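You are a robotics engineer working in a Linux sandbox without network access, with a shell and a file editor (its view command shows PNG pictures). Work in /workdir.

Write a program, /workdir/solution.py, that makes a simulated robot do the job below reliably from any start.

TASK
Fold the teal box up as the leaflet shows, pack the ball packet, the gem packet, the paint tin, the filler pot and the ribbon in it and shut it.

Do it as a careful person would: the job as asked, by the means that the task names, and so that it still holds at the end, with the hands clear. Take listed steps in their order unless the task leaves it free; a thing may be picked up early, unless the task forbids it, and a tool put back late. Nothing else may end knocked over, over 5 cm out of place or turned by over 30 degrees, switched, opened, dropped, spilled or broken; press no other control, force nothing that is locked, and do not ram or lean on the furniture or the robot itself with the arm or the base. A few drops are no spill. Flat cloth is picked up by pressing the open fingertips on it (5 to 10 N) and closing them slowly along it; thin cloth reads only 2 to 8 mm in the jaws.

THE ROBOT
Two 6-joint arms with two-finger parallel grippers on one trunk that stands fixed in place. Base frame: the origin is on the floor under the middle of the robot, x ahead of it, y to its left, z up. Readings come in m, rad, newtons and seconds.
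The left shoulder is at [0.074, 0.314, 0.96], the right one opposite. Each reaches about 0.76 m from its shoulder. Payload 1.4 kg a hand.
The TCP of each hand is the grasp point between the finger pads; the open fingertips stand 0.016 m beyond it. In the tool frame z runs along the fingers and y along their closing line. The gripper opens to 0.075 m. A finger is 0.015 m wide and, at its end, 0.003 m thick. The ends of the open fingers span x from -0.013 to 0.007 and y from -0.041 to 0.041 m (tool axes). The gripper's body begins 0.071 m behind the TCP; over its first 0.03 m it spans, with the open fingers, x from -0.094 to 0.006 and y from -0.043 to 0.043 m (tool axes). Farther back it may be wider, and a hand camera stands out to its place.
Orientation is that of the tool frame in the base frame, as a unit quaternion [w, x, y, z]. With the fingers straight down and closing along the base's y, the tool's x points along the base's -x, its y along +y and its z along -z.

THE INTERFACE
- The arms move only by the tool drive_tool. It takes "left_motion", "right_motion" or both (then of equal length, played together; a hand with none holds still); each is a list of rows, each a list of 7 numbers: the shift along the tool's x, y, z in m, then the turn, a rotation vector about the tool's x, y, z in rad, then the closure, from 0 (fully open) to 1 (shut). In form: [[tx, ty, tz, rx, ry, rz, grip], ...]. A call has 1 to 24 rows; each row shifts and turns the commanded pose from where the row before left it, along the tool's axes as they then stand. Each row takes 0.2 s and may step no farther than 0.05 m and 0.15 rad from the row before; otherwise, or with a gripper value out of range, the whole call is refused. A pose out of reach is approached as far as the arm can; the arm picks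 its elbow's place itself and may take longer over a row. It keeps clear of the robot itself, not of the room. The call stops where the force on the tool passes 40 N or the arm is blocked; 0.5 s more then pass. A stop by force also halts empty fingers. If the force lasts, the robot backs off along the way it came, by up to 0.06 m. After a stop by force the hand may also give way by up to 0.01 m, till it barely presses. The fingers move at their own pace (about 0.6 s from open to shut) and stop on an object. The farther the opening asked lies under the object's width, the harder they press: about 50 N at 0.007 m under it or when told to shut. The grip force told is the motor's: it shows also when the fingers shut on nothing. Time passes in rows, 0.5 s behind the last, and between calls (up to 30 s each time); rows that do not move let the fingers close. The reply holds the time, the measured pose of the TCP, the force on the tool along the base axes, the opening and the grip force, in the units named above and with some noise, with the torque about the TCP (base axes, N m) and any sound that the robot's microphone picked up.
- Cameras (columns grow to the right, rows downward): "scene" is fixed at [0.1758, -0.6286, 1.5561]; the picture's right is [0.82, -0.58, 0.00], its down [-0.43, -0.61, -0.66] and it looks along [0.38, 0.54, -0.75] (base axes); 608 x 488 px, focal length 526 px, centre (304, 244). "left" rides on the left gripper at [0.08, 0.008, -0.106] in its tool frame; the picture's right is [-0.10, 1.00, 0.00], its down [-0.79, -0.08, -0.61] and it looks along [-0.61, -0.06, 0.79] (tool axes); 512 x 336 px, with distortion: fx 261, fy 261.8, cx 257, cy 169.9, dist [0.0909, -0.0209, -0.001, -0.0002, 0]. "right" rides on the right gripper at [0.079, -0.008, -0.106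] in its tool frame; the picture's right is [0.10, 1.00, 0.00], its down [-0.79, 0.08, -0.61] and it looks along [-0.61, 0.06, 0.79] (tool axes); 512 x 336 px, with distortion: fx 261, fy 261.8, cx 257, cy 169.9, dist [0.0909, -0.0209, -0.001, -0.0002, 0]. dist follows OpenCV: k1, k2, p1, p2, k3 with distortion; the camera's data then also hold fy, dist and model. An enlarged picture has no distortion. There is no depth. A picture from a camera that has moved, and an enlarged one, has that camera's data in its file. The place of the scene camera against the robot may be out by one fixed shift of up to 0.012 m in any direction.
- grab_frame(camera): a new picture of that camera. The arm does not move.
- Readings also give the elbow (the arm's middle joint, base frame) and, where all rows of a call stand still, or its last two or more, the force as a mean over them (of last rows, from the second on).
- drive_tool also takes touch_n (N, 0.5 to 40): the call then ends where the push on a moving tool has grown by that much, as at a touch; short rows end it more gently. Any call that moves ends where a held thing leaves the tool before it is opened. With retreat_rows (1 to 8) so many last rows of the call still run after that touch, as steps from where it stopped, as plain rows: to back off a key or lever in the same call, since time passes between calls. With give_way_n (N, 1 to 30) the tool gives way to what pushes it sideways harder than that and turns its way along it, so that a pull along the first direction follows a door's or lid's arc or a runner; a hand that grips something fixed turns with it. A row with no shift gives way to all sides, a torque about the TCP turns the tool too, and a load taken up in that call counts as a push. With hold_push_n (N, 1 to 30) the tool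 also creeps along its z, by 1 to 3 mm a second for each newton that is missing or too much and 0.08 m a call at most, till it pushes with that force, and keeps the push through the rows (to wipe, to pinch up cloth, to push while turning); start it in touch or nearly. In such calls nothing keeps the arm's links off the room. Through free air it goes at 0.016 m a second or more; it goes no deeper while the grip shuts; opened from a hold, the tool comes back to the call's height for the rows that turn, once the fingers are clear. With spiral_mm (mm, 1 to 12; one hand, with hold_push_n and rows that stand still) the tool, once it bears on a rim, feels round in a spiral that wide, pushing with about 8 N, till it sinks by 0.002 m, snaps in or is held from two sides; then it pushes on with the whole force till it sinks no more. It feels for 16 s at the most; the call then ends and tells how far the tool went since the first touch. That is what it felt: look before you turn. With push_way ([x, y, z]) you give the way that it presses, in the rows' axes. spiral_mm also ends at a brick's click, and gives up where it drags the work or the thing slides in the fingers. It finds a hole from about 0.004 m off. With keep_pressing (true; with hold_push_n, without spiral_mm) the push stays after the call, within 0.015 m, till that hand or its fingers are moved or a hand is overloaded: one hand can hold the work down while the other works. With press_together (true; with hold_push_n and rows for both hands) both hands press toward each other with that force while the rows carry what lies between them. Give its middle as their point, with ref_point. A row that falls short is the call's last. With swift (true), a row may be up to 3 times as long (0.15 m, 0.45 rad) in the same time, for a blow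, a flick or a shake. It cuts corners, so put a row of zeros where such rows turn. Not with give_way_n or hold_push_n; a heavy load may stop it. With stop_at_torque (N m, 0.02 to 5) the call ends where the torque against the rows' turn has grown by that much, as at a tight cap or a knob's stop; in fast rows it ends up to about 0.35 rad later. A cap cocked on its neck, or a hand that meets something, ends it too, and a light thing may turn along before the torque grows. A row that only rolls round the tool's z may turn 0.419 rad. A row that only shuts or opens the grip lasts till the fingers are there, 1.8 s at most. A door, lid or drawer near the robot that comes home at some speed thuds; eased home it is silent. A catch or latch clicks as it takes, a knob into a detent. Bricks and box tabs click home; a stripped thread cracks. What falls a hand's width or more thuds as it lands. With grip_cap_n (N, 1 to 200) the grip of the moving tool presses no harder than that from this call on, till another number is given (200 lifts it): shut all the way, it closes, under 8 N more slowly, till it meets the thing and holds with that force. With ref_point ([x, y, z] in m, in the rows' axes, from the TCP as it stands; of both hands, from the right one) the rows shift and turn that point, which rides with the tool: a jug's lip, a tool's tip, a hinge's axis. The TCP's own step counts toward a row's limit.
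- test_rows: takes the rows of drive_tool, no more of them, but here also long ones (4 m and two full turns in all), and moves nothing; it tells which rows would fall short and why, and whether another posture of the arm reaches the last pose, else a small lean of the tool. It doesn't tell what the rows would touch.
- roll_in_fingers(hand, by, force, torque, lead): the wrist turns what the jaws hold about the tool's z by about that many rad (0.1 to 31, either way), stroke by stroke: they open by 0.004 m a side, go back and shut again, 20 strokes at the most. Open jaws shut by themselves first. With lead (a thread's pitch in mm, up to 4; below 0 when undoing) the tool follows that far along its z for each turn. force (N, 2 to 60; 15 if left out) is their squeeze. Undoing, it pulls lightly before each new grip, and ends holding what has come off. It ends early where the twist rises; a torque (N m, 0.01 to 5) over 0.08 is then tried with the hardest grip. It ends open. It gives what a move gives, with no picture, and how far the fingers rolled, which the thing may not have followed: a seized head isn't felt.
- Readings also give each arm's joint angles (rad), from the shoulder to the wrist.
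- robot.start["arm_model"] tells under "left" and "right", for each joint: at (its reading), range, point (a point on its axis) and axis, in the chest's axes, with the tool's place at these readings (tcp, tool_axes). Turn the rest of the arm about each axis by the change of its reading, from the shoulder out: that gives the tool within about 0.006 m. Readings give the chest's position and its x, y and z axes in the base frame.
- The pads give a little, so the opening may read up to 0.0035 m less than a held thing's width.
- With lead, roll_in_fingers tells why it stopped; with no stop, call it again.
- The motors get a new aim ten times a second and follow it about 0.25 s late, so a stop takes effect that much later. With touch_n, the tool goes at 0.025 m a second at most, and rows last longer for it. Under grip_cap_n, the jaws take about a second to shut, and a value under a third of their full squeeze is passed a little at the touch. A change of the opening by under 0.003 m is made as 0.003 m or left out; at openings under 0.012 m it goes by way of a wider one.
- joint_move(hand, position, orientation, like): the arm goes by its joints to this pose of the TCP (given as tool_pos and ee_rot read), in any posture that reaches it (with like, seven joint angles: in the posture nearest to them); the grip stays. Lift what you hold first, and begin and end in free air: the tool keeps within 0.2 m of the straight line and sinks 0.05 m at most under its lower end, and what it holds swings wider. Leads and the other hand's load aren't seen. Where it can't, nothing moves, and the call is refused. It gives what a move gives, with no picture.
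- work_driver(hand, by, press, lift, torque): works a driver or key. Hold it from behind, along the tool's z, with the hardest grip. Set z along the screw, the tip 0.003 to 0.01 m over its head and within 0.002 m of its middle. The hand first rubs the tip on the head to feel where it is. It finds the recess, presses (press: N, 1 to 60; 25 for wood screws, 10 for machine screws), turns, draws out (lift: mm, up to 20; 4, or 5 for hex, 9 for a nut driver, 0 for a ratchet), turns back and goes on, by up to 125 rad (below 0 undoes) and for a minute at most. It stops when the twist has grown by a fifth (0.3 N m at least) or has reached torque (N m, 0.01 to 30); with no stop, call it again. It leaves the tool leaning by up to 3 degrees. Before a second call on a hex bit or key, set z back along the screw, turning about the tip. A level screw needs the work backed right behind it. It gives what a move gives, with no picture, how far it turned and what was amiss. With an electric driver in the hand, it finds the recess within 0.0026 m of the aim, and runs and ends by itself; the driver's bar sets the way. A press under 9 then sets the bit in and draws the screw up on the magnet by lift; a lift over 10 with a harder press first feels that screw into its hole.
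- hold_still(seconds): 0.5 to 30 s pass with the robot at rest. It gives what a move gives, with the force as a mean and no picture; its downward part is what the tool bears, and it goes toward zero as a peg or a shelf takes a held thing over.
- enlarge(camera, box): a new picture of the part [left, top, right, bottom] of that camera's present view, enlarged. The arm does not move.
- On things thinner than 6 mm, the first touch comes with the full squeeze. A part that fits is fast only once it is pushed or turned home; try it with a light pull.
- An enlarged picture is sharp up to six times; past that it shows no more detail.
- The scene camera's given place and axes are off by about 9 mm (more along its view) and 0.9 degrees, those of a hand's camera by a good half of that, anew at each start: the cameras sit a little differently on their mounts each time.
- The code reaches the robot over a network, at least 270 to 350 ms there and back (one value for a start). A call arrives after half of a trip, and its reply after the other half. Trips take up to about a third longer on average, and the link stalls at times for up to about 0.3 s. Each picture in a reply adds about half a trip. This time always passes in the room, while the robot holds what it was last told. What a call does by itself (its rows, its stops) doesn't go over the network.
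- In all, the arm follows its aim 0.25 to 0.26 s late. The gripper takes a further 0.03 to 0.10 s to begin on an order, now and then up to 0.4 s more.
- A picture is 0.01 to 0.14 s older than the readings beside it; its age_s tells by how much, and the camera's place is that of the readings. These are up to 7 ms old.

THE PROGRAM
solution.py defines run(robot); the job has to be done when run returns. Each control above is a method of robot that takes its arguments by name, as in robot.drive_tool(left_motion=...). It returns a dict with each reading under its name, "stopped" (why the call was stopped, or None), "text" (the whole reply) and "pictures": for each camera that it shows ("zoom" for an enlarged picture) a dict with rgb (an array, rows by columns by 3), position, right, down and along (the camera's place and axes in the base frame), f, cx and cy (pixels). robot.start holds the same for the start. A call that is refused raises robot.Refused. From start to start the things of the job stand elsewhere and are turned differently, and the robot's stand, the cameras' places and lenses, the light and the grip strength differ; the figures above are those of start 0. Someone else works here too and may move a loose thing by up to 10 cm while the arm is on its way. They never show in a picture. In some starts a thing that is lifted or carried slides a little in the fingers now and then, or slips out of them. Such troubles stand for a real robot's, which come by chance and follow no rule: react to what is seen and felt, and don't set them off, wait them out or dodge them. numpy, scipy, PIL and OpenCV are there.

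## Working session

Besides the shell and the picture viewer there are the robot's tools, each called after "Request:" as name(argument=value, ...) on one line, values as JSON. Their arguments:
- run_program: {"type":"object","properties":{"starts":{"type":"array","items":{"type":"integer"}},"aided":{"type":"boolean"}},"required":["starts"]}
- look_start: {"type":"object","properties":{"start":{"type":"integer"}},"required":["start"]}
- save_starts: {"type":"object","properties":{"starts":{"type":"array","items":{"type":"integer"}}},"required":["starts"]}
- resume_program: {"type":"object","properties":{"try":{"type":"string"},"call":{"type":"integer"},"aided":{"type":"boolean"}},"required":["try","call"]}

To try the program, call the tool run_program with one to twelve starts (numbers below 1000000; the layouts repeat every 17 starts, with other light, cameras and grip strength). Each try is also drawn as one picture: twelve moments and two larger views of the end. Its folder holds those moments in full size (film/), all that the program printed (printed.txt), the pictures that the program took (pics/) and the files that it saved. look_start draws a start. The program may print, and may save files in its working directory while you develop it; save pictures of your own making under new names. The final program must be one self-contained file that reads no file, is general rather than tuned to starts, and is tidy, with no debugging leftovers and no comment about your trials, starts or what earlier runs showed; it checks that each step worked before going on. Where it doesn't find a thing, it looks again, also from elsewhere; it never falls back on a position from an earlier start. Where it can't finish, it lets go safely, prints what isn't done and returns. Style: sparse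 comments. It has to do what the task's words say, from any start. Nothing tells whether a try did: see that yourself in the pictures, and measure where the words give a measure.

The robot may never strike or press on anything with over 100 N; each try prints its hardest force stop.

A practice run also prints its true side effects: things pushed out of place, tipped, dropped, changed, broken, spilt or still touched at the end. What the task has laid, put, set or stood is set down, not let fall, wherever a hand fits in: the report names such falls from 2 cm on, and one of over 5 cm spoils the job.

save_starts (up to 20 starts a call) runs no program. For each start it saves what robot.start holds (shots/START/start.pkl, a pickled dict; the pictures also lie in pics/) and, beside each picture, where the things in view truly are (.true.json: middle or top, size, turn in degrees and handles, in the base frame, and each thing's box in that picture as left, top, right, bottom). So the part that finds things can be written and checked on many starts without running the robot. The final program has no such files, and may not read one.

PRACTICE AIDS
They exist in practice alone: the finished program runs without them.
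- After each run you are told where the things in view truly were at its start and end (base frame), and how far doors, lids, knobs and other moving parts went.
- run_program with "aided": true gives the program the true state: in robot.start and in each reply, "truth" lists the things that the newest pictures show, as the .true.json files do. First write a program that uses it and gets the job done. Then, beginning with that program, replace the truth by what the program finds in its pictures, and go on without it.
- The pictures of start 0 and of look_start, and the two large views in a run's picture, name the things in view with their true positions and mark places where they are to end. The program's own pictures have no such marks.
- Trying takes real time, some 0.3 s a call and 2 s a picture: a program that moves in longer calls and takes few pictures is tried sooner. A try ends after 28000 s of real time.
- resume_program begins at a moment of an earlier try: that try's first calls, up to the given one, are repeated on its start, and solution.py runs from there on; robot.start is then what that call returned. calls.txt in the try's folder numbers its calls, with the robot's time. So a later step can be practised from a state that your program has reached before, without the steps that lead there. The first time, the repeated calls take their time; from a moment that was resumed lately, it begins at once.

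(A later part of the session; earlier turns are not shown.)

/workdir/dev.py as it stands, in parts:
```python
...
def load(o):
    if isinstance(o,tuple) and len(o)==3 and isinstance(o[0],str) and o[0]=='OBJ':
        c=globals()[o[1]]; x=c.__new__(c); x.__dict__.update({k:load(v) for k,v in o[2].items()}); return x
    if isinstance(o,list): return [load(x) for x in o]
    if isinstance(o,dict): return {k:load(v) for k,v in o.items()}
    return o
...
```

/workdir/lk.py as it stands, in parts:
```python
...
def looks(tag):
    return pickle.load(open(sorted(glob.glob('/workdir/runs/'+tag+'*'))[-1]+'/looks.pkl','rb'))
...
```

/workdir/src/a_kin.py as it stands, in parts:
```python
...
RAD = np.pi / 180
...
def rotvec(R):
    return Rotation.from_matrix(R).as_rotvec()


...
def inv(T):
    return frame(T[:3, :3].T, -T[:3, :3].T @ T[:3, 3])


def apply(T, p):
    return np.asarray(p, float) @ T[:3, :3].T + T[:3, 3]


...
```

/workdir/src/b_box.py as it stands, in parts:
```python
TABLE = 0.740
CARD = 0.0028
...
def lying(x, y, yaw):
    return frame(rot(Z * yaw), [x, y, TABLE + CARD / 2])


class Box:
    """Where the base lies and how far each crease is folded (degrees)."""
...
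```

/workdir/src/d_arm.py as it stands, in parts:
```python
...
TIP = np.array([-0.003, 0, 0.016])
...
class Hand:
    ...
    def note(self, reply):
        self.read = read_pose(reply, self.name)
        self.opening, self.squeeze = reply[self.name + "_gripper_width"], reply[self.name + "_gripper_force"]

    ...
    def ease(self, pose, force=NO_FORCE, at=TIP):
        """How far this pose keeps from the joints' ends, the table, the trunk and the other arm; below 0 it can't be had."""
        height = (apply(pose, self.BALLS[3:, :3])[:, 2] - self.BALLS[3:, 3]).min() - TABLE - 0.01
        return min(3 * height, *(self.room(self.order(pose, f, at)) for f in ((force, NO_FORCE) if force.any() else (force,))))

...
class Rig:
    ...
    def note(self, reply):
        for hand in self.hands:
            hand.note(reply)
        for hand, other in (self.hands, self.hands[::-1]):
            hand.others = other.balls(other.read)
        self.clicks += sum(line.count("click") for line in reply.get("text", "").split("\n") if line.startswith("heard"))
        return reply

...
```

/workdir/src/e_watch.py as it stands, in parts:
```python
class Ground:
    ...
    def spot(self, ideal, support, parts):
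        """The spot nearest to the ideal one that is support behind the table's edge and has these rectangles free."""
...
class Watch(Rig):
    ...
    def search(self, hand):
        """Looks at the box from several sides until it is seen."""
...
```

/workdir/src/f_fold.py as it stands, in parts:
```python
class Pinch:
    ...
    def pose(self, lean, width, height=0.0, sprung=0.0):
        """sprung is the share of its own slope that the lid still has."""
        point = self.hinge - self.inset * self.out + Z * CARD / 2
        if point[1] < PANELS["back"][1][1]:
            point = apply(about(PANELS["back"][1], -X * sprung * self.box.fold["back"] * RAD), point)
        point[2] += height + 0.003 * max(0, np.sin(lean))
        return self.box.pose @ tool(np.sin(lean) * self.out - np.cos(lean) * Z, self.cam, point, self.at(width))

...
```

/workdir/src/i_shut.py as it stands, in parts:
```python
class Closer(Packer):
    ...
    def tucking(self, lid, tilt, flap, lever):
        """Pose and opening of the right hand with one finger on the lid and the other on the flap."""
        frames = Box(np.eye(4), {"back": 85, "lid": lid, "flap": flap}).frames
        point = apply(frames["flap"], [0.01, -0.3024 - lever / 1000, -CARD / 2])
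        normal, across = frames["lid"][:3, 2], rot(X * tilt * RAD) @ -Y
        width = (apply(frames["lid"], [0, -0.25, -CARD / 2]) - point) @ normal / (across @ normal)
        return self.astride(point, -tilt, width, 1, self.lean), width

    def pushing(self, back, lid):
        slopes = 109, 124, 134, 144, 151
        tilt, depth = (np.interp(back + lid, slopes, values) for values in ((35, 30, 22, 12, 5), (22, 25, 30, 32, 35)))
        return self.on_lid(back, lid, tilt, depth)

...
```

```bash
cd /workdir && cat src/e_watch.py; cat src/a_kin.py
```

```text
class Ground:
    """Where the table is free, by the votes of several views."""

    CELL = 0.005
    XS, YS = np.arange(0.15, 0.75, CELL), np.arange(-0.7, 0.4, CELL)

    def __init__(self, views):
        points = np.stack(np.broadcast_arrays(self.XS[:, None], self.YS, TABLE), -1)
        red, _, blue = np.moveaxis([view.rgb for view in views], -1, 0)
        warmth = (red - blue).clip(0) / np.sqrt(red + 10)
        flat = (warmth > 0.55 * np.percentile(warmth, 96)) | (np.array([view.teal for view in views]) > 0.15)
        past_fingers = cv2.erode(np.float32(np.sum(flat, 0) > 1), np.ones((7, 7)))
        seen = free = 0
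        for view, mask in zip(views, flat):
            uv = view.project(points)
            steep = (view.eye[2] - TABLE) / np.linalg.norm(points - view.eye, axis=-1)
            vote = steep ** 8 * view.holds(uv) * sample(past_fingers, uv)
            seen, free = seen + vote, free + vote * sample(np.float32(mask), uv)
        self.blocked = cv2.medianBlur(np.float32(free < 0.55 * seen), 3)
        off_table = self.blocked[:, (self.YS > -0.45) & (self.YS < -0.08)].mean(1) > 0.25
        self.edge = self.XS[off_table & (self.XS < 0.42)].max(initial=0.15) + self.CELL / 2
        self.blocked[self.XS < self.edge + 0.015] = 0

    def spot(self, ideal, support, parts):
        """The spot nearest to the ideal one that is support behind the table's edge and has these rectangles free."""
        def cost(spot):
            x, y = self.XS - spot[0], self.YS - spot[1]
            hits = sum(self.blocked[(x > x0) & (x < x1)][:, (y > y0) & (y < y1)].sum() for x0, x1, y0, y1 in parts)
            overhang = max(0, self.edge + support - spot[0])
            return 0.01 * hits + 30 * overhang + np.hypot(2 * (spot[0] - ideal[0]), spot[1] - ideal[1])

        shifts = itertools.product(np.arange(-0.04, 0.061, self.CELL), np.arange(-0.2, 0.001, self.CELL))
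        return (*min((np.add(ideal, shift) for shift in shifts), key=cost), 0.0)


class Watch(Rig):
    """Keeps track of the box."""

    PARKS = {"left": (0.29, 0.48, 0.96), "right": (0.29, -0.48, 0.96)}
    # fingertips (x; y from the box's middle; height), the camera's side, and where the fingers point
    STUDIES = {
        "right": [(0.34, -0.02, 0.19, 180, 0.1, 0), (0.40, 0.03, 0.16, 250, 0, 0.2), (0.33, 0.08, 0.15, 215, 0.2, 0.4),
                  (0.45, 0.04, 0.13, 170, 0.45, 0), (0.40, 0.04, 0.11, 125, 0, -0.1), (0.38, -0.12, 0.17, 95, 0.1, -0.2),
                  (0.32, -0.13, 0.11, 150, -0.2, -0.2), (0.44, -0.18, 0.12, 190, 0.3, -0.3),
                  (0.36, -0.22, 0.12, 230, -0.3, 0), (0.44, -0.16, 0.15, 275, 0.3, 0.1),
                  (0.35, -0.05, 0.11, 265, -0.35, 0.1), (0.32, -0.06, 0.12, 185, 0, 0.5)],
        "left": [(0.40, 0.24, 0.19, 90, 0.1, -0.35), (0.33, 0.16, 0.16, 130, 0.1, -0.1), (0.45, 0.20, 0.13, 60, 0, -0.3),
                 (0.42, 0.12, 0.12, 175, 0.3, -0.5), (0.32, 0.10, 0.13, 200, 0, -0.2), (0.34, 0.02, 0.15, 160, 0.3, -0.4),
                 (0.40, 0.06, 0.12, 100, 0.35, -0.3), (0.36, 0.24, 0.12, 105, -0.25, -0.1), (0.31, 0.17, 0.11, 170, -0.2, 0),
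                 (0.44, 0.28, 0.13, 70, -0.1, -0.6)],
    }

    def __init__(self, robot):
        super().__init__(robot)
        self.box = Box(lying(0.43, -0.25, 0))
        # the range of each crease that has moved unseen, and other states that the box may have sprung to
        self.unsure, self.rivals = {}, []
        self.ground = self.scene_pose = self.home = None

    def scene(self):
        view = View(self.robot.grab_frame(camera="scene")["pictures"]["scene"])
        view.pose = view.read if self.scene_pose is None else self.scene_pose
        return view

    def clear_height(self):
        """A height that clears the box, wherever its unsure creases stand."""
        ranges = itertools.product(*(np.linspace(low, high, 4) for low, high in self.unsure.values()))
        boxes = [self.box.folded(dict(zip(self.unsure, angles))) for angles in ranges]
        top = max(apply(T, corners)[:, 2].max() for box in boxes for T, corners in zip(box.frames.values(), HULLS))
        return max(TABLE + 0.085, top + (0.02 if self.unsure else 0.035))

    def go(self, hand, pose, width=None, over=None):
        self.travel(hand, pose, width, over or self.clear_height())

    def park(self, hand, over=None):
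        pose = tool(-Z, -X, np.array(self.PARKS[hand.name]))
        if gap(pose, hand.want)[0] > 0.01:
            self.go(hand, pose, OPENING, over)

    def levelled(self):
        return self.box.moved(lying(*self.box.spot))

    def look(self, hand):
        """Takes the box's state from this hand's camera, if the picture settles it."""
        view = self.view(hand)
        states = [({}, self.unsure), *self.rivals]
        tried = [(find_box(self.levelled().folded(fold), view, unsure), unsure) for fold, unsure in states]
        enough = max(fit.merit for fit, _ in tried) - 20
        fits = [fit for fit, unsure in tried if fit.good and fit.merit > enough and all(map(fit.shows, unsure))]
        if fits:
            self.box, self.unsure, self.rivals = max(fits, key=lambda fit: fit.merit).box, {}, []
        return bool(fits)

    def glance(self):
        """Takes the box's rough place from the scene camera."""
        play = LYING * [1, 1, 8, 1, 1, 1]
        fit = find_box(self.levelled(), self.scene(), self.unsure, play, 0.25, 0.8)
        if fit.count > 60 and fit.share > 0.5:
            self.box = self.box.moved(lying(*fit.box.spot))

    def search(self, hand):
        """Looks at the box from several sides until it is seen."""
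        for _ in range(2):
            crease = next(reversed(self.unsure), "base")
            middle = apply(self.box.frames[crease], np.r_[PANELS[crease][3].mean(0), 0])
            middle = np.r_[(2 * middle[:2] + self.box.pose[:2, 3]) / 3, self.clear_height() + 0.04]
            for lean, distance in ((0.15, 0.07), (0.4, 0.14)):
                poses = [tool(-Z - lean * side, side, middle + distance * side) for side in map(heading, np.arange(8) * np.pi / 4)]
                poses = [T for T in poses if hand.ease(T) > 0.03 and T[0, 3] < self.box.spot[0] + 0.08]
                for pose in sorted(poses, key=lambda T: gap(T, hand.want)[1]):
                    self.go(hand, pose, 0)
                    if self.look(hand):
                        return
            self.glance()
        raise Trouble("the box can't be made out")

    def see(self, hand):
        if not self.look(hand):
            self.search(hand)

    def lies_at(self, spot, leeway):
        shift, turn = gap(self.box.pose, lying(*spot))
        return shift < leeway and turn < 6 * leeway

    def hover(self, hand, pose, width, over=None):
        """Goes to a pose that is a function of the box, and makes sure from there that the box is where it was."""
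        for _ in range(5):
            if self.home and not self.lies_at(self.home, 0.03):
                raise Trouble("the box has been moved")
            aimed = pose()
            self.go(hand, aimed, width, over)
            if not self.look(hand):
                before = None if self.unsure else self.box.pose
                self.search(hand)
                if before is not None and gap(before, self.box.pose)[0] < 0.005:
                    self.go(hand, pose(), width, over)
                    return
            elif gap(aimed, pose())[0] < 0.015:
                return
        raise Trouble("the box doesn't stay in its place")

    def study(self, hand, leeway):
        """Learns the arm's errors from many views of the box; leeway is how well its place is known."""
        views, sightings, spot = [], [], self.box.spot
        for x, y, z, cam, *lean in self.STUDIES[hand.name]:
            point = np.array([x, spot[1] + y, TABLE + z])
            out = unit((point - hand.chain.point[0]) * [1, 1, 0])
            poses = [tool([*lean, -1] + 0.12 * k * out, heading(cam * RAD), point - 0.025 * k * out) for k in range(4)]
            pose = hand.easiest(poses, lambda pose: [pose], 0.03)
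            if hand.ease(pose) < 0.03:
                continue
            self.go(hand, pose, OPENING)
            views.append(self.view(hand))
            fit = find_box(self.box, views[-1], None, LOOSE, reaches=(40, 30, 20, 12, 8, 5, 3, 2, 2))
            if fit.good and fit.count > 75:
                sightings.append((views[-1], fit))
                if len(sightings) in (1, 4):
                    self.box = self.box.moved(lying(*hand.calibrate(sightings, spot, leeway)[0]))
        if len(sightings) < 6:
            raise Trouble("too few views show the box")
        spot, misses = hand.calibrate(sightings, spot, leeway)
        self.box = self.box.moved(lying(*spot))
        if np.sort(misses)[-2] > 0.008:
            hand.errors = hand.PRIOR.copy()
            hand.yield_to_stop()
            raise Trouble("the views of the box disagree")
        for view in views:
            view.pose = hand.camera(view)
        return views

    def survey(self):
        self.park(self.left)
        self.glance()
        views = self.study(self.right, 0.03)
        for x, y, lean in ((0.37, 0.04, 0), (0.48, 0, 0.25), (0.47, -0.15, 0.2), (0.36, -0.3, -0.2)):
            self.go(self.right, tool([lean, 0, -1], -X, np.array([x, y, TABLE + 0.19])))
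            views.append(self.view(self.right))
        self.ground = Ground(views)
        view = self.scene()
        fit = find_box(self.box, view, None, LOOSE * [0.4, 0.4, 0.4, 0.1, 0.1, 0.1])
        if fit.good:
            self.scene_pose = self.box.pose @ inv(fit.box.pose) @ view.pose
import functools
import itertools
import re

import cv2
import numpy as np
from scipy.optimize import differential_evolution, least_squares
from scipy.spatial.transform import Rotation

X, Y, Z = np.eye(3)
RAD = np.pi / 180


def unit(v):
    v = np.asarray(v, float)
    return v / np.linalg.norm(v)


def rot(v):
    return cv2.Rodrigues(np.asarray(v, float))[0]


def rotvec(R):
    return Rotation.from_matrix(R).as_rotvec()


def frame(R=None, p=(0, 0, 0)):
    T = np.eye(4)
    if R is not None:
        T[:3, :3] = R
    T[:3, 3] = p
    return T


def inv(T):
    return frame(T[:3, :3].T, -T[:3, :3].T @ T[:3, 3])


def apply(T, p):
    return np.asarray(p, float) @ T[:3, :3].T + T[:3, 3]


def about(point, v):
    R = rot(v)
    return frame(R, point - R @ point)


def blend(A, B, s):
    R = A[:3, :3] @ rot(s * rotvec(A[:3, :3].T @ B[:3, :3]))
    return frame(R, (1 - s) * A[:3, 3] + s * B[:3, 3])


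def gap(A, B):
    return np.linalg.norm(A[:3, 3] - B[:3, 3]), np.linalg.norm(rotvec(A[:3, :3].T @ B[:3, :3]))


def aim(z, x):
    """Tool axes with the fingers along z and the camera side as near x as may be."""
    z = unit(z)
    x = unit(x - z * (z @ x))
    return np.column_stack([x, np.cross(z, x), z])


def heading(a):
    return np.array([np.cos(a), np.sin(a), 0.0])


def read_pose(reply, hand):
    w, x, y, z = reply[hand + "_ee_rot"]
    return frame(Rotation.from_quat([x, y, z, w]).as_matrix(), reply[hand + "_tool_pos"])


class Chain:
    """The six joints of one arm."""

    USED = [0, 1, 3, 4, 5, 6]
    MASSES = np.array([0, 1.4, 1.0, 0.47, 0.4, 0.7])

    def __init__(self, start, hand):
        model = start["arm_model"][hand]
        chest = np.array(start["chest position"])
        self.at = np.array(model["at"])[self.USED]
        self.range = np.array(model["range"])[self.USED]
        self.point = np.array(model["point"])[self.USED] + chest
        self.axis = np.array([unit(a) for a in np.array(model["axis"])[self.USED]])
        axes = np.array(model["tool_axes"])
        self.tool = frame(aim(axes[2], axes[0]), np.array(model["tcp"]) + chest)
        p, a = self.point, self.axis
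        wrist = p[5] + a[5] * ((p[4] - p[5]) @ a[5])
        self.wrist = apply(inv(self.tool), wrist)
        self.offset = np.linalg.norm((p[1] - p[0])[:2])
        self.links = [np.linalg.norm(v) for v in (p[2] - p[1], p[3] - p[2], wrist - p[3])]
        self.centres = [p[0], (p[1] + p[2]) / 2, (p[2] + p[3]) / 2, (p[3] + wrist) / 2, wrist,
                        apply(self.tool, [-0.04, 0, -0.09])]
        self.sign = np.array([a[0, 2], 1, 1, 1, -a[4] @ np.cross(a[1], unit(p[3] - wrist)),
                              a[5] @ self.tool[:3, 2]]).round()
        self.zero = np.zeros(6)
        self.zero = self.at - self.solve(self.tool)[0]
        self.range[2, 0] = self.zero[2] + 0.25

    def frames(self, q):
        T, out = np.eye(4), []
        for point, axis, turn in zip(self.point, self.axis, q - self.at):
            T = T @ about(point, axis * turn)
            out.append(T)
        return out

    def forward(self, q):
        return self.frames(q)[-1] @ self.tool

    def axes(self, frames):
        return (np.array([apply(T, p) for T, p in zip(frames, self.point)]),
                np.array([T[:3, :3] @ a for T, a in zip(frames, self.axis)]))

    def torques(self, q, point, force):
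        """What the joints have to give for a force at a point of the tool."""
        frames = self.frames(q)
        points, axes = self.axes(frames)
        return (axes * np.cross(apply(frames[-1] @ self.tool, point) - points, force)).sum(1)

    def weights(self, q):
        """What the joints have to give to carry the arm."""
        frames = self.frames(q)
        points, axes = self.axes(frames)
        centres = np.array([apply(T, c) for T, c in zip(frames, self.centres)])
        beyond = np.triu(np.ones((6, 6))) * self.MASSES
        return (axes * np.cross(beyond @ centres - beyond.sum(1)[:, None] * points, 9.81 * Z)).sum(1)

    def solve(self, T):
        """Joint angles, and where the elbow, the knuckle and the wrist then are."""
        wrist = apply(T, self.wrist)
        d = wrist - self.point[0]
        swing = np.arctan2(d[1], d[0])
        radial = heading(swing)
        normal = np.cross(Z, radial)
        z = T[:3, 2]
        u = unit(z - normal * (z @ normal))
        l1, l2, l3 = self.links
        shoulder = np.r_[self.point[0, :2], self.point[1, 2]] + self.offset * radial
        knuckle = wrist - l3 * u
        r, h = (knuckle - shoulder) @ radial, (knuckle - shoulder)[2]
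        c = (r * r + h * h - l1 * l1 - l2 * l2) / (2 * l1 * l2)
        bend = np.arccos(np.clip(c, -1, 1))
        rise = np.arctan2(h, r) + np.arctan2(l2 * np.sin(bend), l1 + l2 * np.cos(bend))
        pitch = rise - bend + np.pi / 2 - np.arctan2(u @ radial, -u[2])
        back = np.cross(normal, u)
        roll = np.arctan2(np.cross(back, T[:3, 0]) @ z, back @ T[:3, 0])
        q = self.zero + self.sign * [swing, -rise, bend, pitch, -np.arcsin(z @ normal), roll]
        elbow = shoulder + l1 * (np.cos(rise) * radial + np.sin(rise) * Z)
        return q, (elbow, knuckle, wrist)
```

```bash
cd /workdir && cat tlib.py | head -60; cat /tmp/bx.py
```

```text
import pickle,sys,glob,time,json
for f in sorted(glob.glob('/workdir/src/*.py')): exec(open(f).read())
np.set_printoptions(suppress=True,linewidth=200,precision=1)
def overlay(view,box,k=2,gamma=.7):
    im=cv2.resize((255*(view.rgb/255)**gamma).astype('u1'),None,fx=k,fy=k,interpolation=cv2.INTER_CUBIC)
    if box is not None:
        r=Rim(box,view); off=r.offsets(view,2)
        for p,o in zip(r.uv,off): cv2.circle(im,tuple(((p+.5)*k).astype(int)),1,(255,255,0) if abs(o)<1.2 else (255,0,0),-1)
    return im
def sheet(T,C=3,name='t'):
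    H=max(t.shape[0] for t in T); W=max(t.shape[1] for t in T)
    T=[np.pad(t,((0,H-t.shape[0]),(0,W-t.shape[1]),(0,0))) for t in T]; C=min(C,len(T))
    while len(T)%C: T.append(T[0]*0)
    cv2.imwrite(f'/workdir/pics/{name}.png',np.vstack([np.hstack(T[i:i+C]) for i in range(0,len(T),C)])[:,:,::-1])
def shot_truth(s):
    T={}
    for f in glob.glob(f'/workdir/shots/{s}/pics/*.true.json'):
        d=json.load(open(f))
        for t in (d if isinstance(d,list) else d['things']): T[t['name']]=t
    return T
"""bx.py RUN a b hand name: per call: box pose, crease, opening"""
import sys,glob,pickle,numpy as np
np.set_printoptions(suppress=True,precision=0,linewidth=200)
run=sorted(glob.glob('/workdir/runs/'+sys.argv[1]+'*'))[-1]; a,b=int(sys.argv[2]),int(sys.argv[3]); h=sys.argv[4]; names=sys.argv[5:]
for n,name,kw,r in pickle.load(open(run+'/calls.pkl','rb')):
    if a<=n<=b and h+'_tool_pos' in r:
        t={x['name']:x for x in r.get('truth',[])}; B=t.get('teal box'); m=kw.get(h+'_motion')
        print(n,name[:4],'%2d'%len(m) if m else '  ','cap%d'%kw['grip_cap_n'] if kw.get('grip_cap_n',200)<200 else '','g%.0f'%(75*(1-m[-1][6])) if m else '',np.array(r[h+'_tool_pos'])*1e3,'w%.1f %.0fN'%(r[h+'_gripper_width']*1e3,r[h+'_gripper_force']),np.array(r[h+'_ft_force']),(np.array(B['centre'])*1e3,round(B['yaw']%360-180),B['tilt']) if B else '',[t['teal box '+k]['now'] if 'teal box '+k in t else None for k in names],'STOP' if r.get('stopped') else '')
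```

```bash
cd /workdir && cat > /tmp/tk.py <<'E'
import sys,re
exec(open('/workdir/tlib.py').read()); exec(open('/workdir/dev.py').read().split("class Spy")[0])
for run in sorted(glob.glob('/workdir/runs/'+sys.argv[1]+'*')):
    try: n0,k,J=pickle.load(open(run+'/state10.pkl','rb')); J=load(J)
    except Exception as e: print(run,e); continue
    C={n:(name,kw,r) for n,name,kw,r in pickle.load(open(run+'/calls.pkl','rb'))}
    L=pickle.load(open(run+'/looks.pkl','rb'))
    T=[(int(m[1]),eval(m[2])) for m in re.finditer(r'#(\d+) tuck (\([^)]*\))',open(run+'/out.txt').read())][:8]
    if not T: continue
    l=[l for l in L if l['n']<T[0][0] and l['fit'][4]][-1]; J.box=Box(*l['fit'][:2]); J.left,J.right=J.hands; h=J.right
    for J.lean in (0,8,14,20):
        if min(h.ease(P) for P in (J.pushing(25,0),J.pushing(89,10),J.tucking(82,-10,116,20)[0]))>.07: break
    tb=l['T']['teal box']
    print(run[14:],'lean',J.lean,'e',((np.array(J.box.spot[:2])-tb['centre'][:2])*1e3).round(1),'z',round((J.box.pose[2,3]-TABLE-CARD/2)*1e3,1),'tilt',(rotvec(lying(*J.box.spot)[:3,:3].T@J.box.pose[:3,:3])/RAD).round(1))
    for n,step in T[2:6]:
        name,kw,r=C[n]; h.note(r); h.force=-1.5*Y*(step[2]>90); h.at=TIP
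        want,w=J.tucking(*step); B=inv(J.box.pose)
        a=apply(B@h.pose,TIP+Y*h.opening/2); a0=apply(B@want,TIP+Y*w/2)
        t={x['name']:x for x in r['truth']}; g=lambda k:t.get('teal box '+k,{}).get('now')
        print('  ',step,'A',(a*1e3).round(1),'lag',((a-a0)*1e3).round(1),'w %.1f/%.1f'%(h.opening*1e3,w*1e3),'rot',(rotvec(want[:3,:3].T@h.pose[:3,:3])/RAD).round(1),'back',g('back wall'),'lid',g('lid'),'flap',g('lid flap'),'dy %.1f'%((t['teal box']['centre'][1]-tb['centre'][1])*1e3) if 'teal box' in t else '')
E
python3 /tmp/tk.py 080
```

```text
080_start17 lean 20 e [-1.9 -7. ] z -2.2 tilt [-0.3  0.1  0. ]
   (69, -7, 100, 25) A [ 18.2  64.2 101.1] lag [-1.2  0.5 -3. ] w 48.2/48.2 rot [ 0.   5.7 -0. ] back None lid 71.9 flap 90.9 dy 0.0
   (71, -9, 114, 25) A [18.5 63.9 96.1] lag [-0.9  4.5 -1.5] w 45.7/45.5 rot [-0.7  5.2  0.2] back None lid 73.6 flap 94.7 dy 0.0
   (74, -10, 117, 24) A [18.9 65.5 88.3] lag [-0.5  5.3 -2.3] w 45.7/45.5 rot [-0.8  5.7  0.3] back None lid 76.4 flap 94.4 dy 0.0
   (78, -10, 117, 24) A [19.  64.7 75.1] lag [-0.4  2.5 -5. ] w 51.8/51.6 rot [-0.4  5.8  0.4] back None lid 81.0 flap 105.3 dy 0.0
080_start48 lean 20 e [-0.8 -0.5] z -0.5 tilt [-0.2  0.3  0. ]
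   (69, -7, 100, 25) A [12.  62.8 99.5] lag [-7.4 -1.  -4.6] w 48.1/48.2 rot [ 0.3 19.6  0.1] back None lid 70.8 flap 97.0 dy 0.0
   (71, -9, 114, 25) A [12.3 61.6 94.1] lag [-7.1  2.1 -3.5] w 45.4/45.5 rot [-0.1 19.4  0.1] back None lid 72.5 flap 102.2 dy 0.0
   (74, -10, 117, 24) A [12.  63.1 86.6] lag [-7.4  2.8 -4. ] w 45.4/45.5 rot [-0.3 19.6  0.2] back None lid 75.6 flap 103.6 dy 0.0
   (78, -10, 117, 24) A [11.3 62.7 76.7] lag [-8.1  0.5 -3.3] w 51.6/51.6 rot [-0.2 19.6  0.2] back None lid 78.3 flap 110.6 dy 0.0
080_start54 lean 20 e [ 7.2 -2.4] z 2.3 tilt [-0.2  0.   0. ]
   (69, -7, 100, 25) A [ 11.8  61.9 100.2] lag [-7.6 -1.9 -3.8] w 48.4/48.2 rot [ 0.4 19.6 -0.2] back None lid 68.9 flap 99.5 dy -1.0
   (71, -9, 114, 25) A [11.7 61.4 94.7] lag [-7.7  2.  -2.8] w 45.2/45.5 rot [-0.3 19.6  0.2] back None lid 70.7 flap 103.1 dy -1.0
   (74, -10, 117, 24) A [11.6 60.5 85.5] lag [-7.8  0.3 -5.2] w 45.2/45.5 rot [-0.1 19.7  0.3] back None lid 74.2 flap 112.5 dy -1.0
   (78, -10, 117, 24) A [11.2 62.  76.5] lag [-8.2 -0.2 -3.6] w 51.5/51.6 rot [ 0.1 19.6  0.1] back None lid 76.3 flap 113.4 dy -1.0
080_start57 lean 20 e [-27.8   2.7] z -4.0 tilt [ 0.1  0.3 -0. ]
   (69, -7, 100, 25) A [ 20.8  63.9 104. ] lag [ 1.4  0.2 -0.1] w 48.3/48.2 rot [ 0.2 -0.3  0.1] back None lid 71.6 flap 98.1 dy 0.0
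   (71, -9, 114, 25) A [20.8 63.  98.7] lag [1.4 3.6 1.1] w 45.4/45.5 rot [-0.4 -0.4  0. ] back None lid 73.1 flap 102.5 dy -1.0
   (74, -10, 117, 24) A [20.8 64.4 91.4] lag [1.4 4.2 0.7] w 45.6/45.5 rot [-0.6 -0.5  0.1] back None lid 75.9 flap 104.9 dy -1.0
   (78, -10, 117, 24) A [20.4 64.3 78.9] lag [ 1.   2.1 -1.1] w 51.9/51.6 rot [-0.3 -0.2  0.4] back None lid 79.9 flap 111.9 dy -1.0
080_start58 lean 20 e [-1.  -4.4] z 2.2 tilt [-0.1  0.4  0. ]
   (69, -7, 100, 25) A [11.8 61.7 99. ] lag [-7.6 -2.  -5. ] w 48.2/48.2 rot [ 0.4 19.8  0.1] back None lid 69.4 flap 97.9 dy 0.0
   (71, -9, 114, 25) A [12.1 61.8 92.5] lag [-7.3  2.4 -5. ] w 45.4/45.5 rot [-0.4 19.2  0.1] back None lid 72.0 flap 102.2 dy 0.0
   (74, -10, 117, 24) A [12.4 63.6 86.6] lag [-7.   3.3 -4.1] w 45.4/45.5 rot [-0.8 19.1  0.4] back None lid 74.3 flap 102.2 dy 0.0
   (78, -10, 117, 24) A [11.5 63.6 76.5] lag [-7.9  1.3 -3.6] w 51.7/51.6 rot [-0.3 19.5  0.3] back None lid 76.8 flap 106.4 dy 0.0
080_start59 lean 20 e [-11.2   0.7] z 0.8 tilt [-0.2  0.2  0. ]
   (69, -7, 100, 25) A [10.1 60.6 99.5] lag [-9.3 -3.2 -4.6] w 48.1/48.2 rot [ 0.8 20.3 -0.2] back None lid 70.4 flap 91.5 dy 0.0
   (71, -9, 114, 25) A [10.2 61.  93.1] lag [-9.2  1.5 -4.5] w 45.3/45.5 rot [-0.5 19.8 -0. ] back None lid 73.1 flap 93.8 dy 0.0
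   (74, -10, 117, 24) A [10.6 62.3 87.3] lag [-8.8  2.1 -3.4] w 45.3/45.5 rot [-0.4 19.8  0. ] back None lid 75.0 flap 94.0 dy 0.0
   (78, -10, 117, 24) A [10.8 63.3 73.9] lag [-8.6  1.1 -6.2] w 51.5/51.6 rot [-0.4 19.9  0.4] back None lid 79.7 flap 98.6 dy 0.0
080_start60 lean 20 e [ 2.4 -2.3] z -0.2 tilt [-0.3  0.2  0. ]
   (69, -7, 100, 25) A [11.2 63.3 98.4] lag [-8.2 -0.4 -5.7] w 48.3/48.2 rot [ 0.2 19.9 -0. ] back None lid 70.7 flap 91.5 dy 0.0
   (71, -9, 114, 25) A [11.8 63.5 93.5] lag [-7.6  4.  -4.1] w 45.6/45.5 rot [-0.8 19.6  0.2] back None lid 72.7 flap 94.9 dy 0.0
   (74, -10, 117, 24) A [13.3 66.5 82.7] lag [-6.1  6.3 -7.9] w 45.6/45.5 rot [-1.1 19.3 -0. ] back None lid 77.4 flap 93.5 dy 0.0
   (78, -10, 117, 24) A [12.6 65.1 76.3] lag [-6.8  2.8 -3.8] w 51.9/51.6 rot [-0.6 19.3  0.2] back None lid 78.5 flap 99.0 dy 0.0
080_start61 lean 20 e [-11.   -3.4] z -0.4 tilt [-0.1  0.2  0. ]
   (69, -7, 100, 25) A [ 10.9  63.  100.2] lag [-8.5 -0.8 -3.9] w 48.1/48.2 rot [ 0.4 20.   0.2] back None lid 70.0 flap 104.6 dy 0.0
   (71, -9, 114, 25) A [10.9 61.7 94.9] lag [-8.5  2.3 -2.6] w 45.5/45.5 rot [-0.4 19.7  0.1] back None lid 71.6 flap 110.8 dy 0.0
   (74, -10, 117, 24) A [11.1 63.9 84.8] lag [-8.3  3.6 -5.8] w 45.5/45.5 rot [-0.8 19.7  0.3] back None lid 75.6 flap 114.1 dy 0.0
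   (78, -10, 117, 24) A [11.3 65.1 75.7] lag [-8.1  2.9 -4.4] w 51.8/51.6 rot [-0.4 19.6  0.3] back None lid 78.4 flap 114.4 dy 0.0
080_start62 lean 20 e [-11.3   2. ] z -1.8 tilt [-0.1  0.4  0. ]
   (69, -7, 100, 25) A [ 10.5  61.7 100.3] lag [-8.9 -2.  -3.8] w 48.1/48.2 rot [ 0.2 19.9  0.1] back None lid 72.0 flap 88.2 dy 0.0
   (71, -9, 114, 25) A [11.4 60.5 95.4] lag [-8.   1.1 -2.2] w 45.1/45.5 rot [-0.1 19.7  0.1] back None lid 73.7 flap 91.9 dy 0.0
   (74, -10, 117, 24) A [11.  62.2 86.8] lag [-8.4  1.9 -3.9] w 45.4/45.5 rot [-0.2 19.8  0. ] back None lid 76.9 flap 91.5 dy 0.0
   (78, -10, 117, 24) A [11.5 64.  81.6] lag [-7.9  1.7  1.6] w 51.3/51.6 rot [-0.6 19.2  0.2] back None lid 77.9 flap 88.8 dy 0.0
080_start64 lean 20 e [-9.6  0.7] z -2.3 tilt [-0.2  0.6  0. ]
   (69, -7, 100, 25) A [ 18.6  62.8 102.6] lag [-0.8 -1.  -1.4] w 48.1/48.2 rot [0.3 5.6 0.2] back None lid 72.3 flap 96.0 dy 0.0
   (71, -9, 114, 25) A [18.5 62.1 96.1] lag [-0.9  2.7 -1.4] w 45.5/45.5 rot [-0.1  5.8  0. ] back None lid 74.2 flap 99.8 dy 0.0
   (74, -10, 117, 24) A [18.3 64.  85.6] lag [-1.1  3.7 -5. ] w 45.5/45.5 rot [-0.4  5.5  0.4] back None lid 78.4 flap 101.8 dy 0.0
   (78, -10, 117, 24) A [18.2 65.9 76. ] lag [-1.2  3.6 -4. ] w 51.8/51.6 rot [-0.6  5.7  0.3] back None lid 81.8 flap 100.5 dy 0.0
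080_start67 lean 20 e [-17.2   2.7] z -2.6 tilt [-0.2  0.3  0. ]
   (69, -7, 100, 25) A [ 18.2  61.8 101.5] lag [-1.2 -2.  -2.6] w 48.4/48.2 rot [0.7 5.7 0. ] back None lid 71.9 flap 94.7 dy 0.0
   (71, -9, 114, 25) A [17.9 61.  97.5] lag [-1.5  1.5 -0.1] w 45.2/45.5 rot [-0.1  5.8  0.2] back None lid 73.1 flap 97.7 dy 0.0
   (74, -10, 117, 24) A [17.2 63.8 85.6] lag [-2.2  3.6 -5. ] w 45.2/45.5 rot [-0.7  5.6  0. ] back None lid 78.1 flap 96.1 dy 0.0
   (78, -10, 117, 24) A [16.6 64.8 77.4] lag [-2.8  2.5 -2.6] w 51.5/51.6 rot [-0.6  5.8  0. ] back None lid 80.8 flap 97.7 dy 0.0
080_start69 lean 20 e [11.1  5.4] z 0.2 tilt [-0.   0.5  0. ]
   (69, -7, 100, 25) A [10.7 62.4 99.4] lag [-8.7 -1.3 -4.6] w 48.2/48.2 rot [ 0.4 19.9  0.2] back None lid 70.9 flap 92.5 dy 0.0
   (71, -9, 114, 25) A [11.1 61.  93.9] lag [-8.3  1.6 -3.7] w 45.4/45.5 rot [-0.2 19.6  0. ] back None lid 72.8 flap 97.4 dy 0.0
   (74, -10, 117, 24) A [10.8 61.6 86.7] lag [-8.6  1.3 -4. ] w 45.4/45.5 rot [-0.2 19.6  0.1] back None lid 75.4 flap 100.8 dy 0.0
   (78, -10, 117, 24) A [10.4 62.5 75.6] lag [-9.   0.3 -4.5] w 51.6/51.6 rot [-0.  19.8  0.2] back None lid 78.9 flap 104.7 dy 0.0
```

```bash
cd /workdir && cat > /tmp/tk2.py <<'E'
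import sys,re
exec(open('/workdir/tlib.py').read())
for run in sorted(glob.glob('/workdir/runs/'+sys.argv[1]+'*')):
    try: n0=pickle.load(open(run+'/state10.pkl','rb'))[0]
    except Exception as e: continue
    C={n:(name,kw,r) for n,name,kw,r in pickle.load(open(run+'/calls.pkl','rb'))}
    L=pickle.load(open(run+'/looks.pkl','rb'))
    T=[(int(m[1]),eval(m[2]),m[3]) for m in re.finditer(r'#(\d+) tuck (\([^)]*\)).* (lid \d+ flap \d+)',open(run+'/out.txt').read())][:8]
    if not T: continue
    def e(l):
        tb=l['T']['teal box']; P=l['fit'][0]; return '%d%s(%.0f %.1f %.0f n%d)'%(l['n']-n0,l['cam'][0],*((P[:3,3]-[*tb['centre'][:2],TABLE+CARD/2])*1e3),l['fit'][2])
    A=[l for l in L if l['n']<T[0][0] and l['fit'][4]]
    print(run[14:],T[3][2],'|',' '.join(e(l) for l in A if l['n']>n0-8))
E
python3 /tmp/tk2.py 080; python3 /tmp/tk2.py 079
```

```text
080_start17 lid 74 flap 95 | -7l(1 -10.1 -0 n217) -4l(-0 -12.2 -0 n233) -1l(1 -9.7 -1 n154) 3l(3 -9.8 -4 n320) 14r(-3 -6.1 -1 n98) 24r(-7 -9.9 1 n127) 27r(-2 -7.0 -2 n202)
080_start48 lid 72 flap 102 | -7l(2 -4.8 0 n105) -4l(-0 -6.3 1 n145) -1l(2 -3.8 0 n138) 3l(7 -4.2 -1 n249) 12r(-5 -4.8 -2 n84) 22r(-6 -3.8 0 n126) 25r(-1 -0.5 -1 n236)
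080_start54 lid 71 flap 103 | -7l(14 -0.3 -1 n122) -4l(10 -0.9 -0 n130) -1l(13 0.0 -0 n133) 5r(11 1.1 0 n92) 15r(11 -0.5 0 n97) 20l(11 -3.5 1 n299) 28r(7 -3.5 -0 n103) 38r(7 -0.1 0 n134) 41r(7 -2.4 2 n117)
080_start57 lid 73 flap 102 | -7l(-20 -0.4 0 n158) -4l(-21 -2.6 1 n209) -1l(-21 -0.4 0 n155) 3l(-16 -0.2 -5 n331) 13r(-27 5.3 -3 n94) 23r(-31 -0.5 -1 n127) 25r(-28 2.7 -4 n187)
080_start58 lid 72 flap 102 | -7l(3 -7.6 0 n110) -4l(-1 -9.4 -1 n114) -1l(2 -8.0 -0 n179) 3l(7 -8.2 -1 n323) 13r(-6 -6.8 -0 n74) 25r(-0 -5.0 1 n391) 27r(-1 -4.4 2 n174)
080_start59 lid 73 flap 94 | -7l(-8 -4.4 -1 n132) -4l(-9 -5.5 -0 n230) -1l(-8 -3.0 -1 n151) 3l(-5 -4.0 -3 n341) 12r(-13 -0.6 -2 n77) 22r(-16 -5.3 -1 n129) 25r(-11 0.7 1 n226)
080_start60 lid 73 flap 95 | -7l(3 -5.6 0 n169) -4l(-1 -6.6 -1 n127) -1l(-0 -4.6 -1 n177) 3l(6 -5.2 -2 n311) 12r(-2 -7.0 -2 n84) 22r(-2 -6.9 -0 n131) 25r(2 -2.3 -0 n231)
080_start61 lid 72 flap 111 | -7l(-7 -1.6 0 n122) -4l(-11 -4.1 -1 n126) -1l(-9 -2.7 -1 n159) 3l(-3 -3.1 -2 n313) 12r(-11 -0.9 -3 n78) 24r(-11 -2.6 1 n421) 26r(-11 -3.4 -0 n201)
080_start62 lid 74 flap 92 | -7l(-8 -5.8 -0 n129) -4l(-9 -5.9 1 n129) -1l(-7 -3.3 0 n141) 3l(-5 -4.4 -2 n285) 12r(-13 -6.4 -1 n71) 22r(-15 -5.2 0 n116) 25r(-11 2.0 -2 n182)
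080_start64 lid 74 flap 100 | -7l(-4 -1.9 -0 n106) -4l(-5 -4.4 -1 n185) -1l(-4 -2.1 -1 n146) 3l(-2 -3.0 -2 n310) 13r(-8 3.0 -2 n95) 23r(-14 -3.1 0 n110) 26r(-10 0.7 -2 n218)
080_start67 lid 73 flap 98 | -7l(-14 -0.4 0 n100) -4l(-18 -2.8 -0 n105) -1l(-15 -0.3 -0 n143) 3l(-11 -1.3 -2 n324) 13r(-22 -2.7 -2 n81) 23r(-22 -3.7 -0 n125) 26r(-17 2.7 -3 n221)
080_start69 lid 73 flap 97 | -7l(16 -0.7 -0 n137) -4l(13 -3.2 -0 n149) -1l(14 -1.7 -1 n152) 5r(12 3.0 1 n62) 14r(14 1.5 1 n99) 19l(13 -2.2 -1 n350) 28r(11 1.6 -2 n77) 38r(7 0.4 1 n126) 41r(11 5.4 0 n120)
079_start27 lid 72 flap 108 | -7l(-2 -2.3 -0 n176) -4l(-6 -4.2 -1 n140) -1l(-4 -3.1 -1 n162) 3l(-1 -2.9 -1 n159) 8r(-4 1.5 2 n87) 18r(-1 -0.4 1 n81) 23l(-0 -4.8 -2 n317) 33r(-5 0.2 -4 n105) 43r(-8 -1.6 -1 n94) 46r(-9 -1.2 -1 n248)
079_start32 lid 74 flap 107 | -7l(-9 -2.2 -0 n134) -4l(-11 -4.7 -0 n125) -1l(-9 -2.3 -0 n143) 3l(-6 -3.8 -3 n299) 16r(-13 -0.3 1 n243) 22r(-13 -0.5 1 n261) 34r(-20 -1.8 -1 n121) 36r(-15 0.1 -5 n202)
079_start34 lid 73 flap 102 | -7l(-0 -9.9 0 n198) -4l(-3 -14.5 -0 n145) -1l(-0 -11.3 -1 n152) 3l(4 -12.6 -4 n323) 12r(-3 -7.6 -2 n89) 22r(-8 -11.8 -1 n120) 25r(-3 -8.3 -2 n212)
079_start45 lid 72 flap 102 | -7l(-14 0.2 1 n89) -4l(-12 0.7 1 n158) -1l(-11 1.4 1 n140) 3l(-7 0.0 -1 n329) 11r(-17 4.0 0 n86) 23r(-14 5.7 -1 n349) 26r(-13 4.5 1 n183)
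079_start46 lid 74 flap 104 | -6l(-7 -3.4 -1 n224) -1l(-6 -2.9 -0 n159) 3l(-5 -1.2 -1 n344) 13r(-9 2.4 -2 n93) 23r(-14 -1.5 -0 n125) 26r(-10 4.5 -2 n206)
079_start48 lid 73 flap 99 | -7l(1 -4.9 0 n106) -4l(-0 -6.7 0 n135) -1l(1 -4.7 0 n135) 3l(7 -4.9 -1 n278) 12r(-2 -1.7 -3 n84) 22r(-6 -5.2 -0 n129) 25r(-3 0.4 -0 n206)
079_start52 lid 72 flap 108 | -7l(13 -2.0 0 n109) -4l(10 -2.9 0 n144) -1l(12 -0.9 -0 n146) 5r(10 0.7 1 n61) 15r(11 -0.1 1 n78) 20l(12 -4.7 -0 n306) 29r(6 0.8 -0 n75) 41r(7 2.1 -0 n344) 44r(11 0.8 -1 n94)
079_start53 lid 76 flap 100 | -7l(-13 -3.2 -1 n136) -4l(-14 -7.4 -0 n135) -1l(-15 -3.3 -0 n135) 3l(-13 -3.0 -1 n315) 12r(-21 -3.6 -1 n66) 22r(-24 -5.8 0 n111) 24r(-19 0.7 -5 n195)
079_start55 lid 72 flap 100 | -7l(-0 -4.9 0 n171) -4l(-2 -6.6 0 n210) -1l(-0 -5.0 0 n142) 3l(4 -5.4 -2 n308) 12r(-4 2.4 -1 n114) 22r(-8 -3.1 -1 n99) 25r(-5 -1.1 0 n274)
079_start56 lid 72 flap 98 | -7l(20 -1.8 -1 n140) -4l(18 -3.9 -1 n146) -1l(20 -1.9 -1 n150) 3l(21 -3.1 -1 n324) 12r(11 0.8 -1 n74) 22r(9 -3.4 1 n130) 25r(16 1.4 1 n227)
```

```bash
cd /workdir && sed -i 's/for n,step in T\[2:6\]:/for n,step in T[int(sys.argv[2]):]:/' /tmp/tk.py && (python3 /tmp/tk.py 080 5; python3 /tmp/tk.py 079 5) | python3 -c "
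import sys,re
for l in sys.stdin:
    if l.startswith('  '):
        m=re.search(r'lag \[(.*?)\].*lid (\S+) flap (\S+)',l); print('  [y %s z %s lid %s flap %s]'%(*m[1].split()[1:],m[2],m[3]),end='')
    else: print('\n'+l.split()[0],end='')
"
```

```text
080_start17  [y 2.5 z -5. lid 81.0 flap 105.3]  [y 0.5 z -0.5 lid 81.8 flap 104.6]  [y -0.3 z -2.5 lid 84.1 flap 103.9]
080_start48  [y 0.5 z -3.3 lid 78.3 flap 110.6]  [y 0.2 z -4.1 lid 81.7 flap 110.0]  [y -0.6 z -3.6 lid 83.3 flap 109.4]
080_start54  [y -0.2 z -3.6 lid 76.3 flap 113.4]  [y -0.4 z -3.9 lid 79.8 flap 113.2]  [y -1.3 z -2.4 lid 80.7 flap 112.6]
080_start57  [y 2.1 z -1.1 lid 79.9 flap 111.9]  [y 0.8 z 1.5 lid 81.6 flap 111.1]  [y -0.1 z 3.1 lid 82.5 flap 110.2]
080_start58  [y 1.3 z -3.6 lid 76.8 flap 106.4]  [y 1.3 z -6. lid 81.0 flap 105.7]  [y 0.6 z -5.7 lid 83.0 flap 105.0]
080_start59  [y 1.1 z -6.2 lid 79.7 flap 98.6]  [y -0.8 z -2.4 lid 80.7 flap 98.8]  [y -1.2 z -3. lid 82.7 flap 97.3]
080_start60  [y 2.8 z -3.8 lid 78.5 flap 99.0]  [y 2.1 z -6.1 lid 82.4 flap 97.7]  [y 0.6 z -4.3 lid 83.1 flap 97.4]
080_start61  [y 2.9 z -4.4 lid 78.4 flap 114.4]  [y 1.7 z -1.2 lid 79.9 flap 113.2]  [y 0.3 z 1.4 lid 80.2 flap 113.0]
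080_start62  [y 1.7 z 1.6 lid 77.9 flap 88.8]  [y 0.3 z 7.5 lid 78.0 flap 88.5]  [y -0.8 z 10.2 lid 78.0 flap 88.5]
080_start64  [y 3.6 z -4. lid 81.8 flap 100.5]  [y 2.3 z -2.5 lid 84.0 flap 100.1]  [y 1.9 z -4.8 lid 87.2 flap 98.5]
080_start67  [y 2.5 z -2.6 lid 80.8 flap 97.7]  [y 1.1 z -2.3 lid 83.2 flap 97.0]  [y -0.3 z -1. lid 84.4 flap 96.0]
080_start69  [y 0.3 z -4.5 lid 78.9 flap 104.7]  [y -0.6 z -3.4 lid 81.5 flap 103.8]  [y -1.1 z -4.5 lid 83.8 flap 102.7]
/workdir/runs/079_start17
079_start27  [y 1.9 z -4.6 lid 78.5 flap 112.4]  [y 1.3 z -3.5 lid 81.0 flap 111.7]  [y 0.3 z -2.4 lid 82.4 flap 110.4]
079_start32  [y 4.6 z -0.2 lid 80.4 flap 105.8]  [y 3.8 z -0.2 lid 83.7 flap 105.0]  [y 3.2 z -2.6 lid 86.6 flap 103.9]
079_start34  [y 1.1 z -1.2 lid 78.6 flap 107.4]  [y -0.4 z 2.9 lid 79.6 flap 107.2]  [y -0.8 z 1.3 lid 82.1 flap 106.2]
079_start45  [y -0.4 z -4. lid 77.9 flap 112.3]  [y -0.2 z -4.8 lid 81.6 flap 111.5]  [y -1.2 z -4. lid 82.8 flap 110.8]
079_start46  [y 0.7 z -13.2 lid 86.2 flap 92.0]  [y -1.7 z -14.8 lid 88.9 flap 93.4]  [y -3.2 z -13.8 lid 89.8 flap 93.1]
079_start48  [y 1. z -3.7 lid 78.9 flap 105.9]  [y 0.4 z -4.5 lid 82.4 flap 104.5]  [y -0.6 z -3. lid 83.3 flap 104.0]
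079_start52  [y -0.1 z -3.1 lid 77.8 flap 115.7]  [y -0. z -2.8 lid 80.8 flap 113.9]  [y -0.3 z -2.9 lid 82.5 flap 112.1]
079_start53  [y 2.9 z 0.4 lid 81.8 flap 100.2]  [y 2.1 z -1.1 lid 85.8 flap 98.4]  [y 1.2 z -1.9 lid 88.0 flap 96.9]
/workdir/runs/079_start54
079_start55  [y 1.2 z -5.6 lid 79.0 flap 106.6]  [y 0.1 z -3.9 lid 81.2 flap 105.7]  [y -0.3 z -4.7 lid 83.6 flap 105.1]
079_start56  [y 2.3 z -5. lid 77.6 flap 104.7]  [y 1.5 z -5. lid 80.9 flap 104.1]  [y 0.3 z -4.4 lid 82.4 flap 103.5]
```

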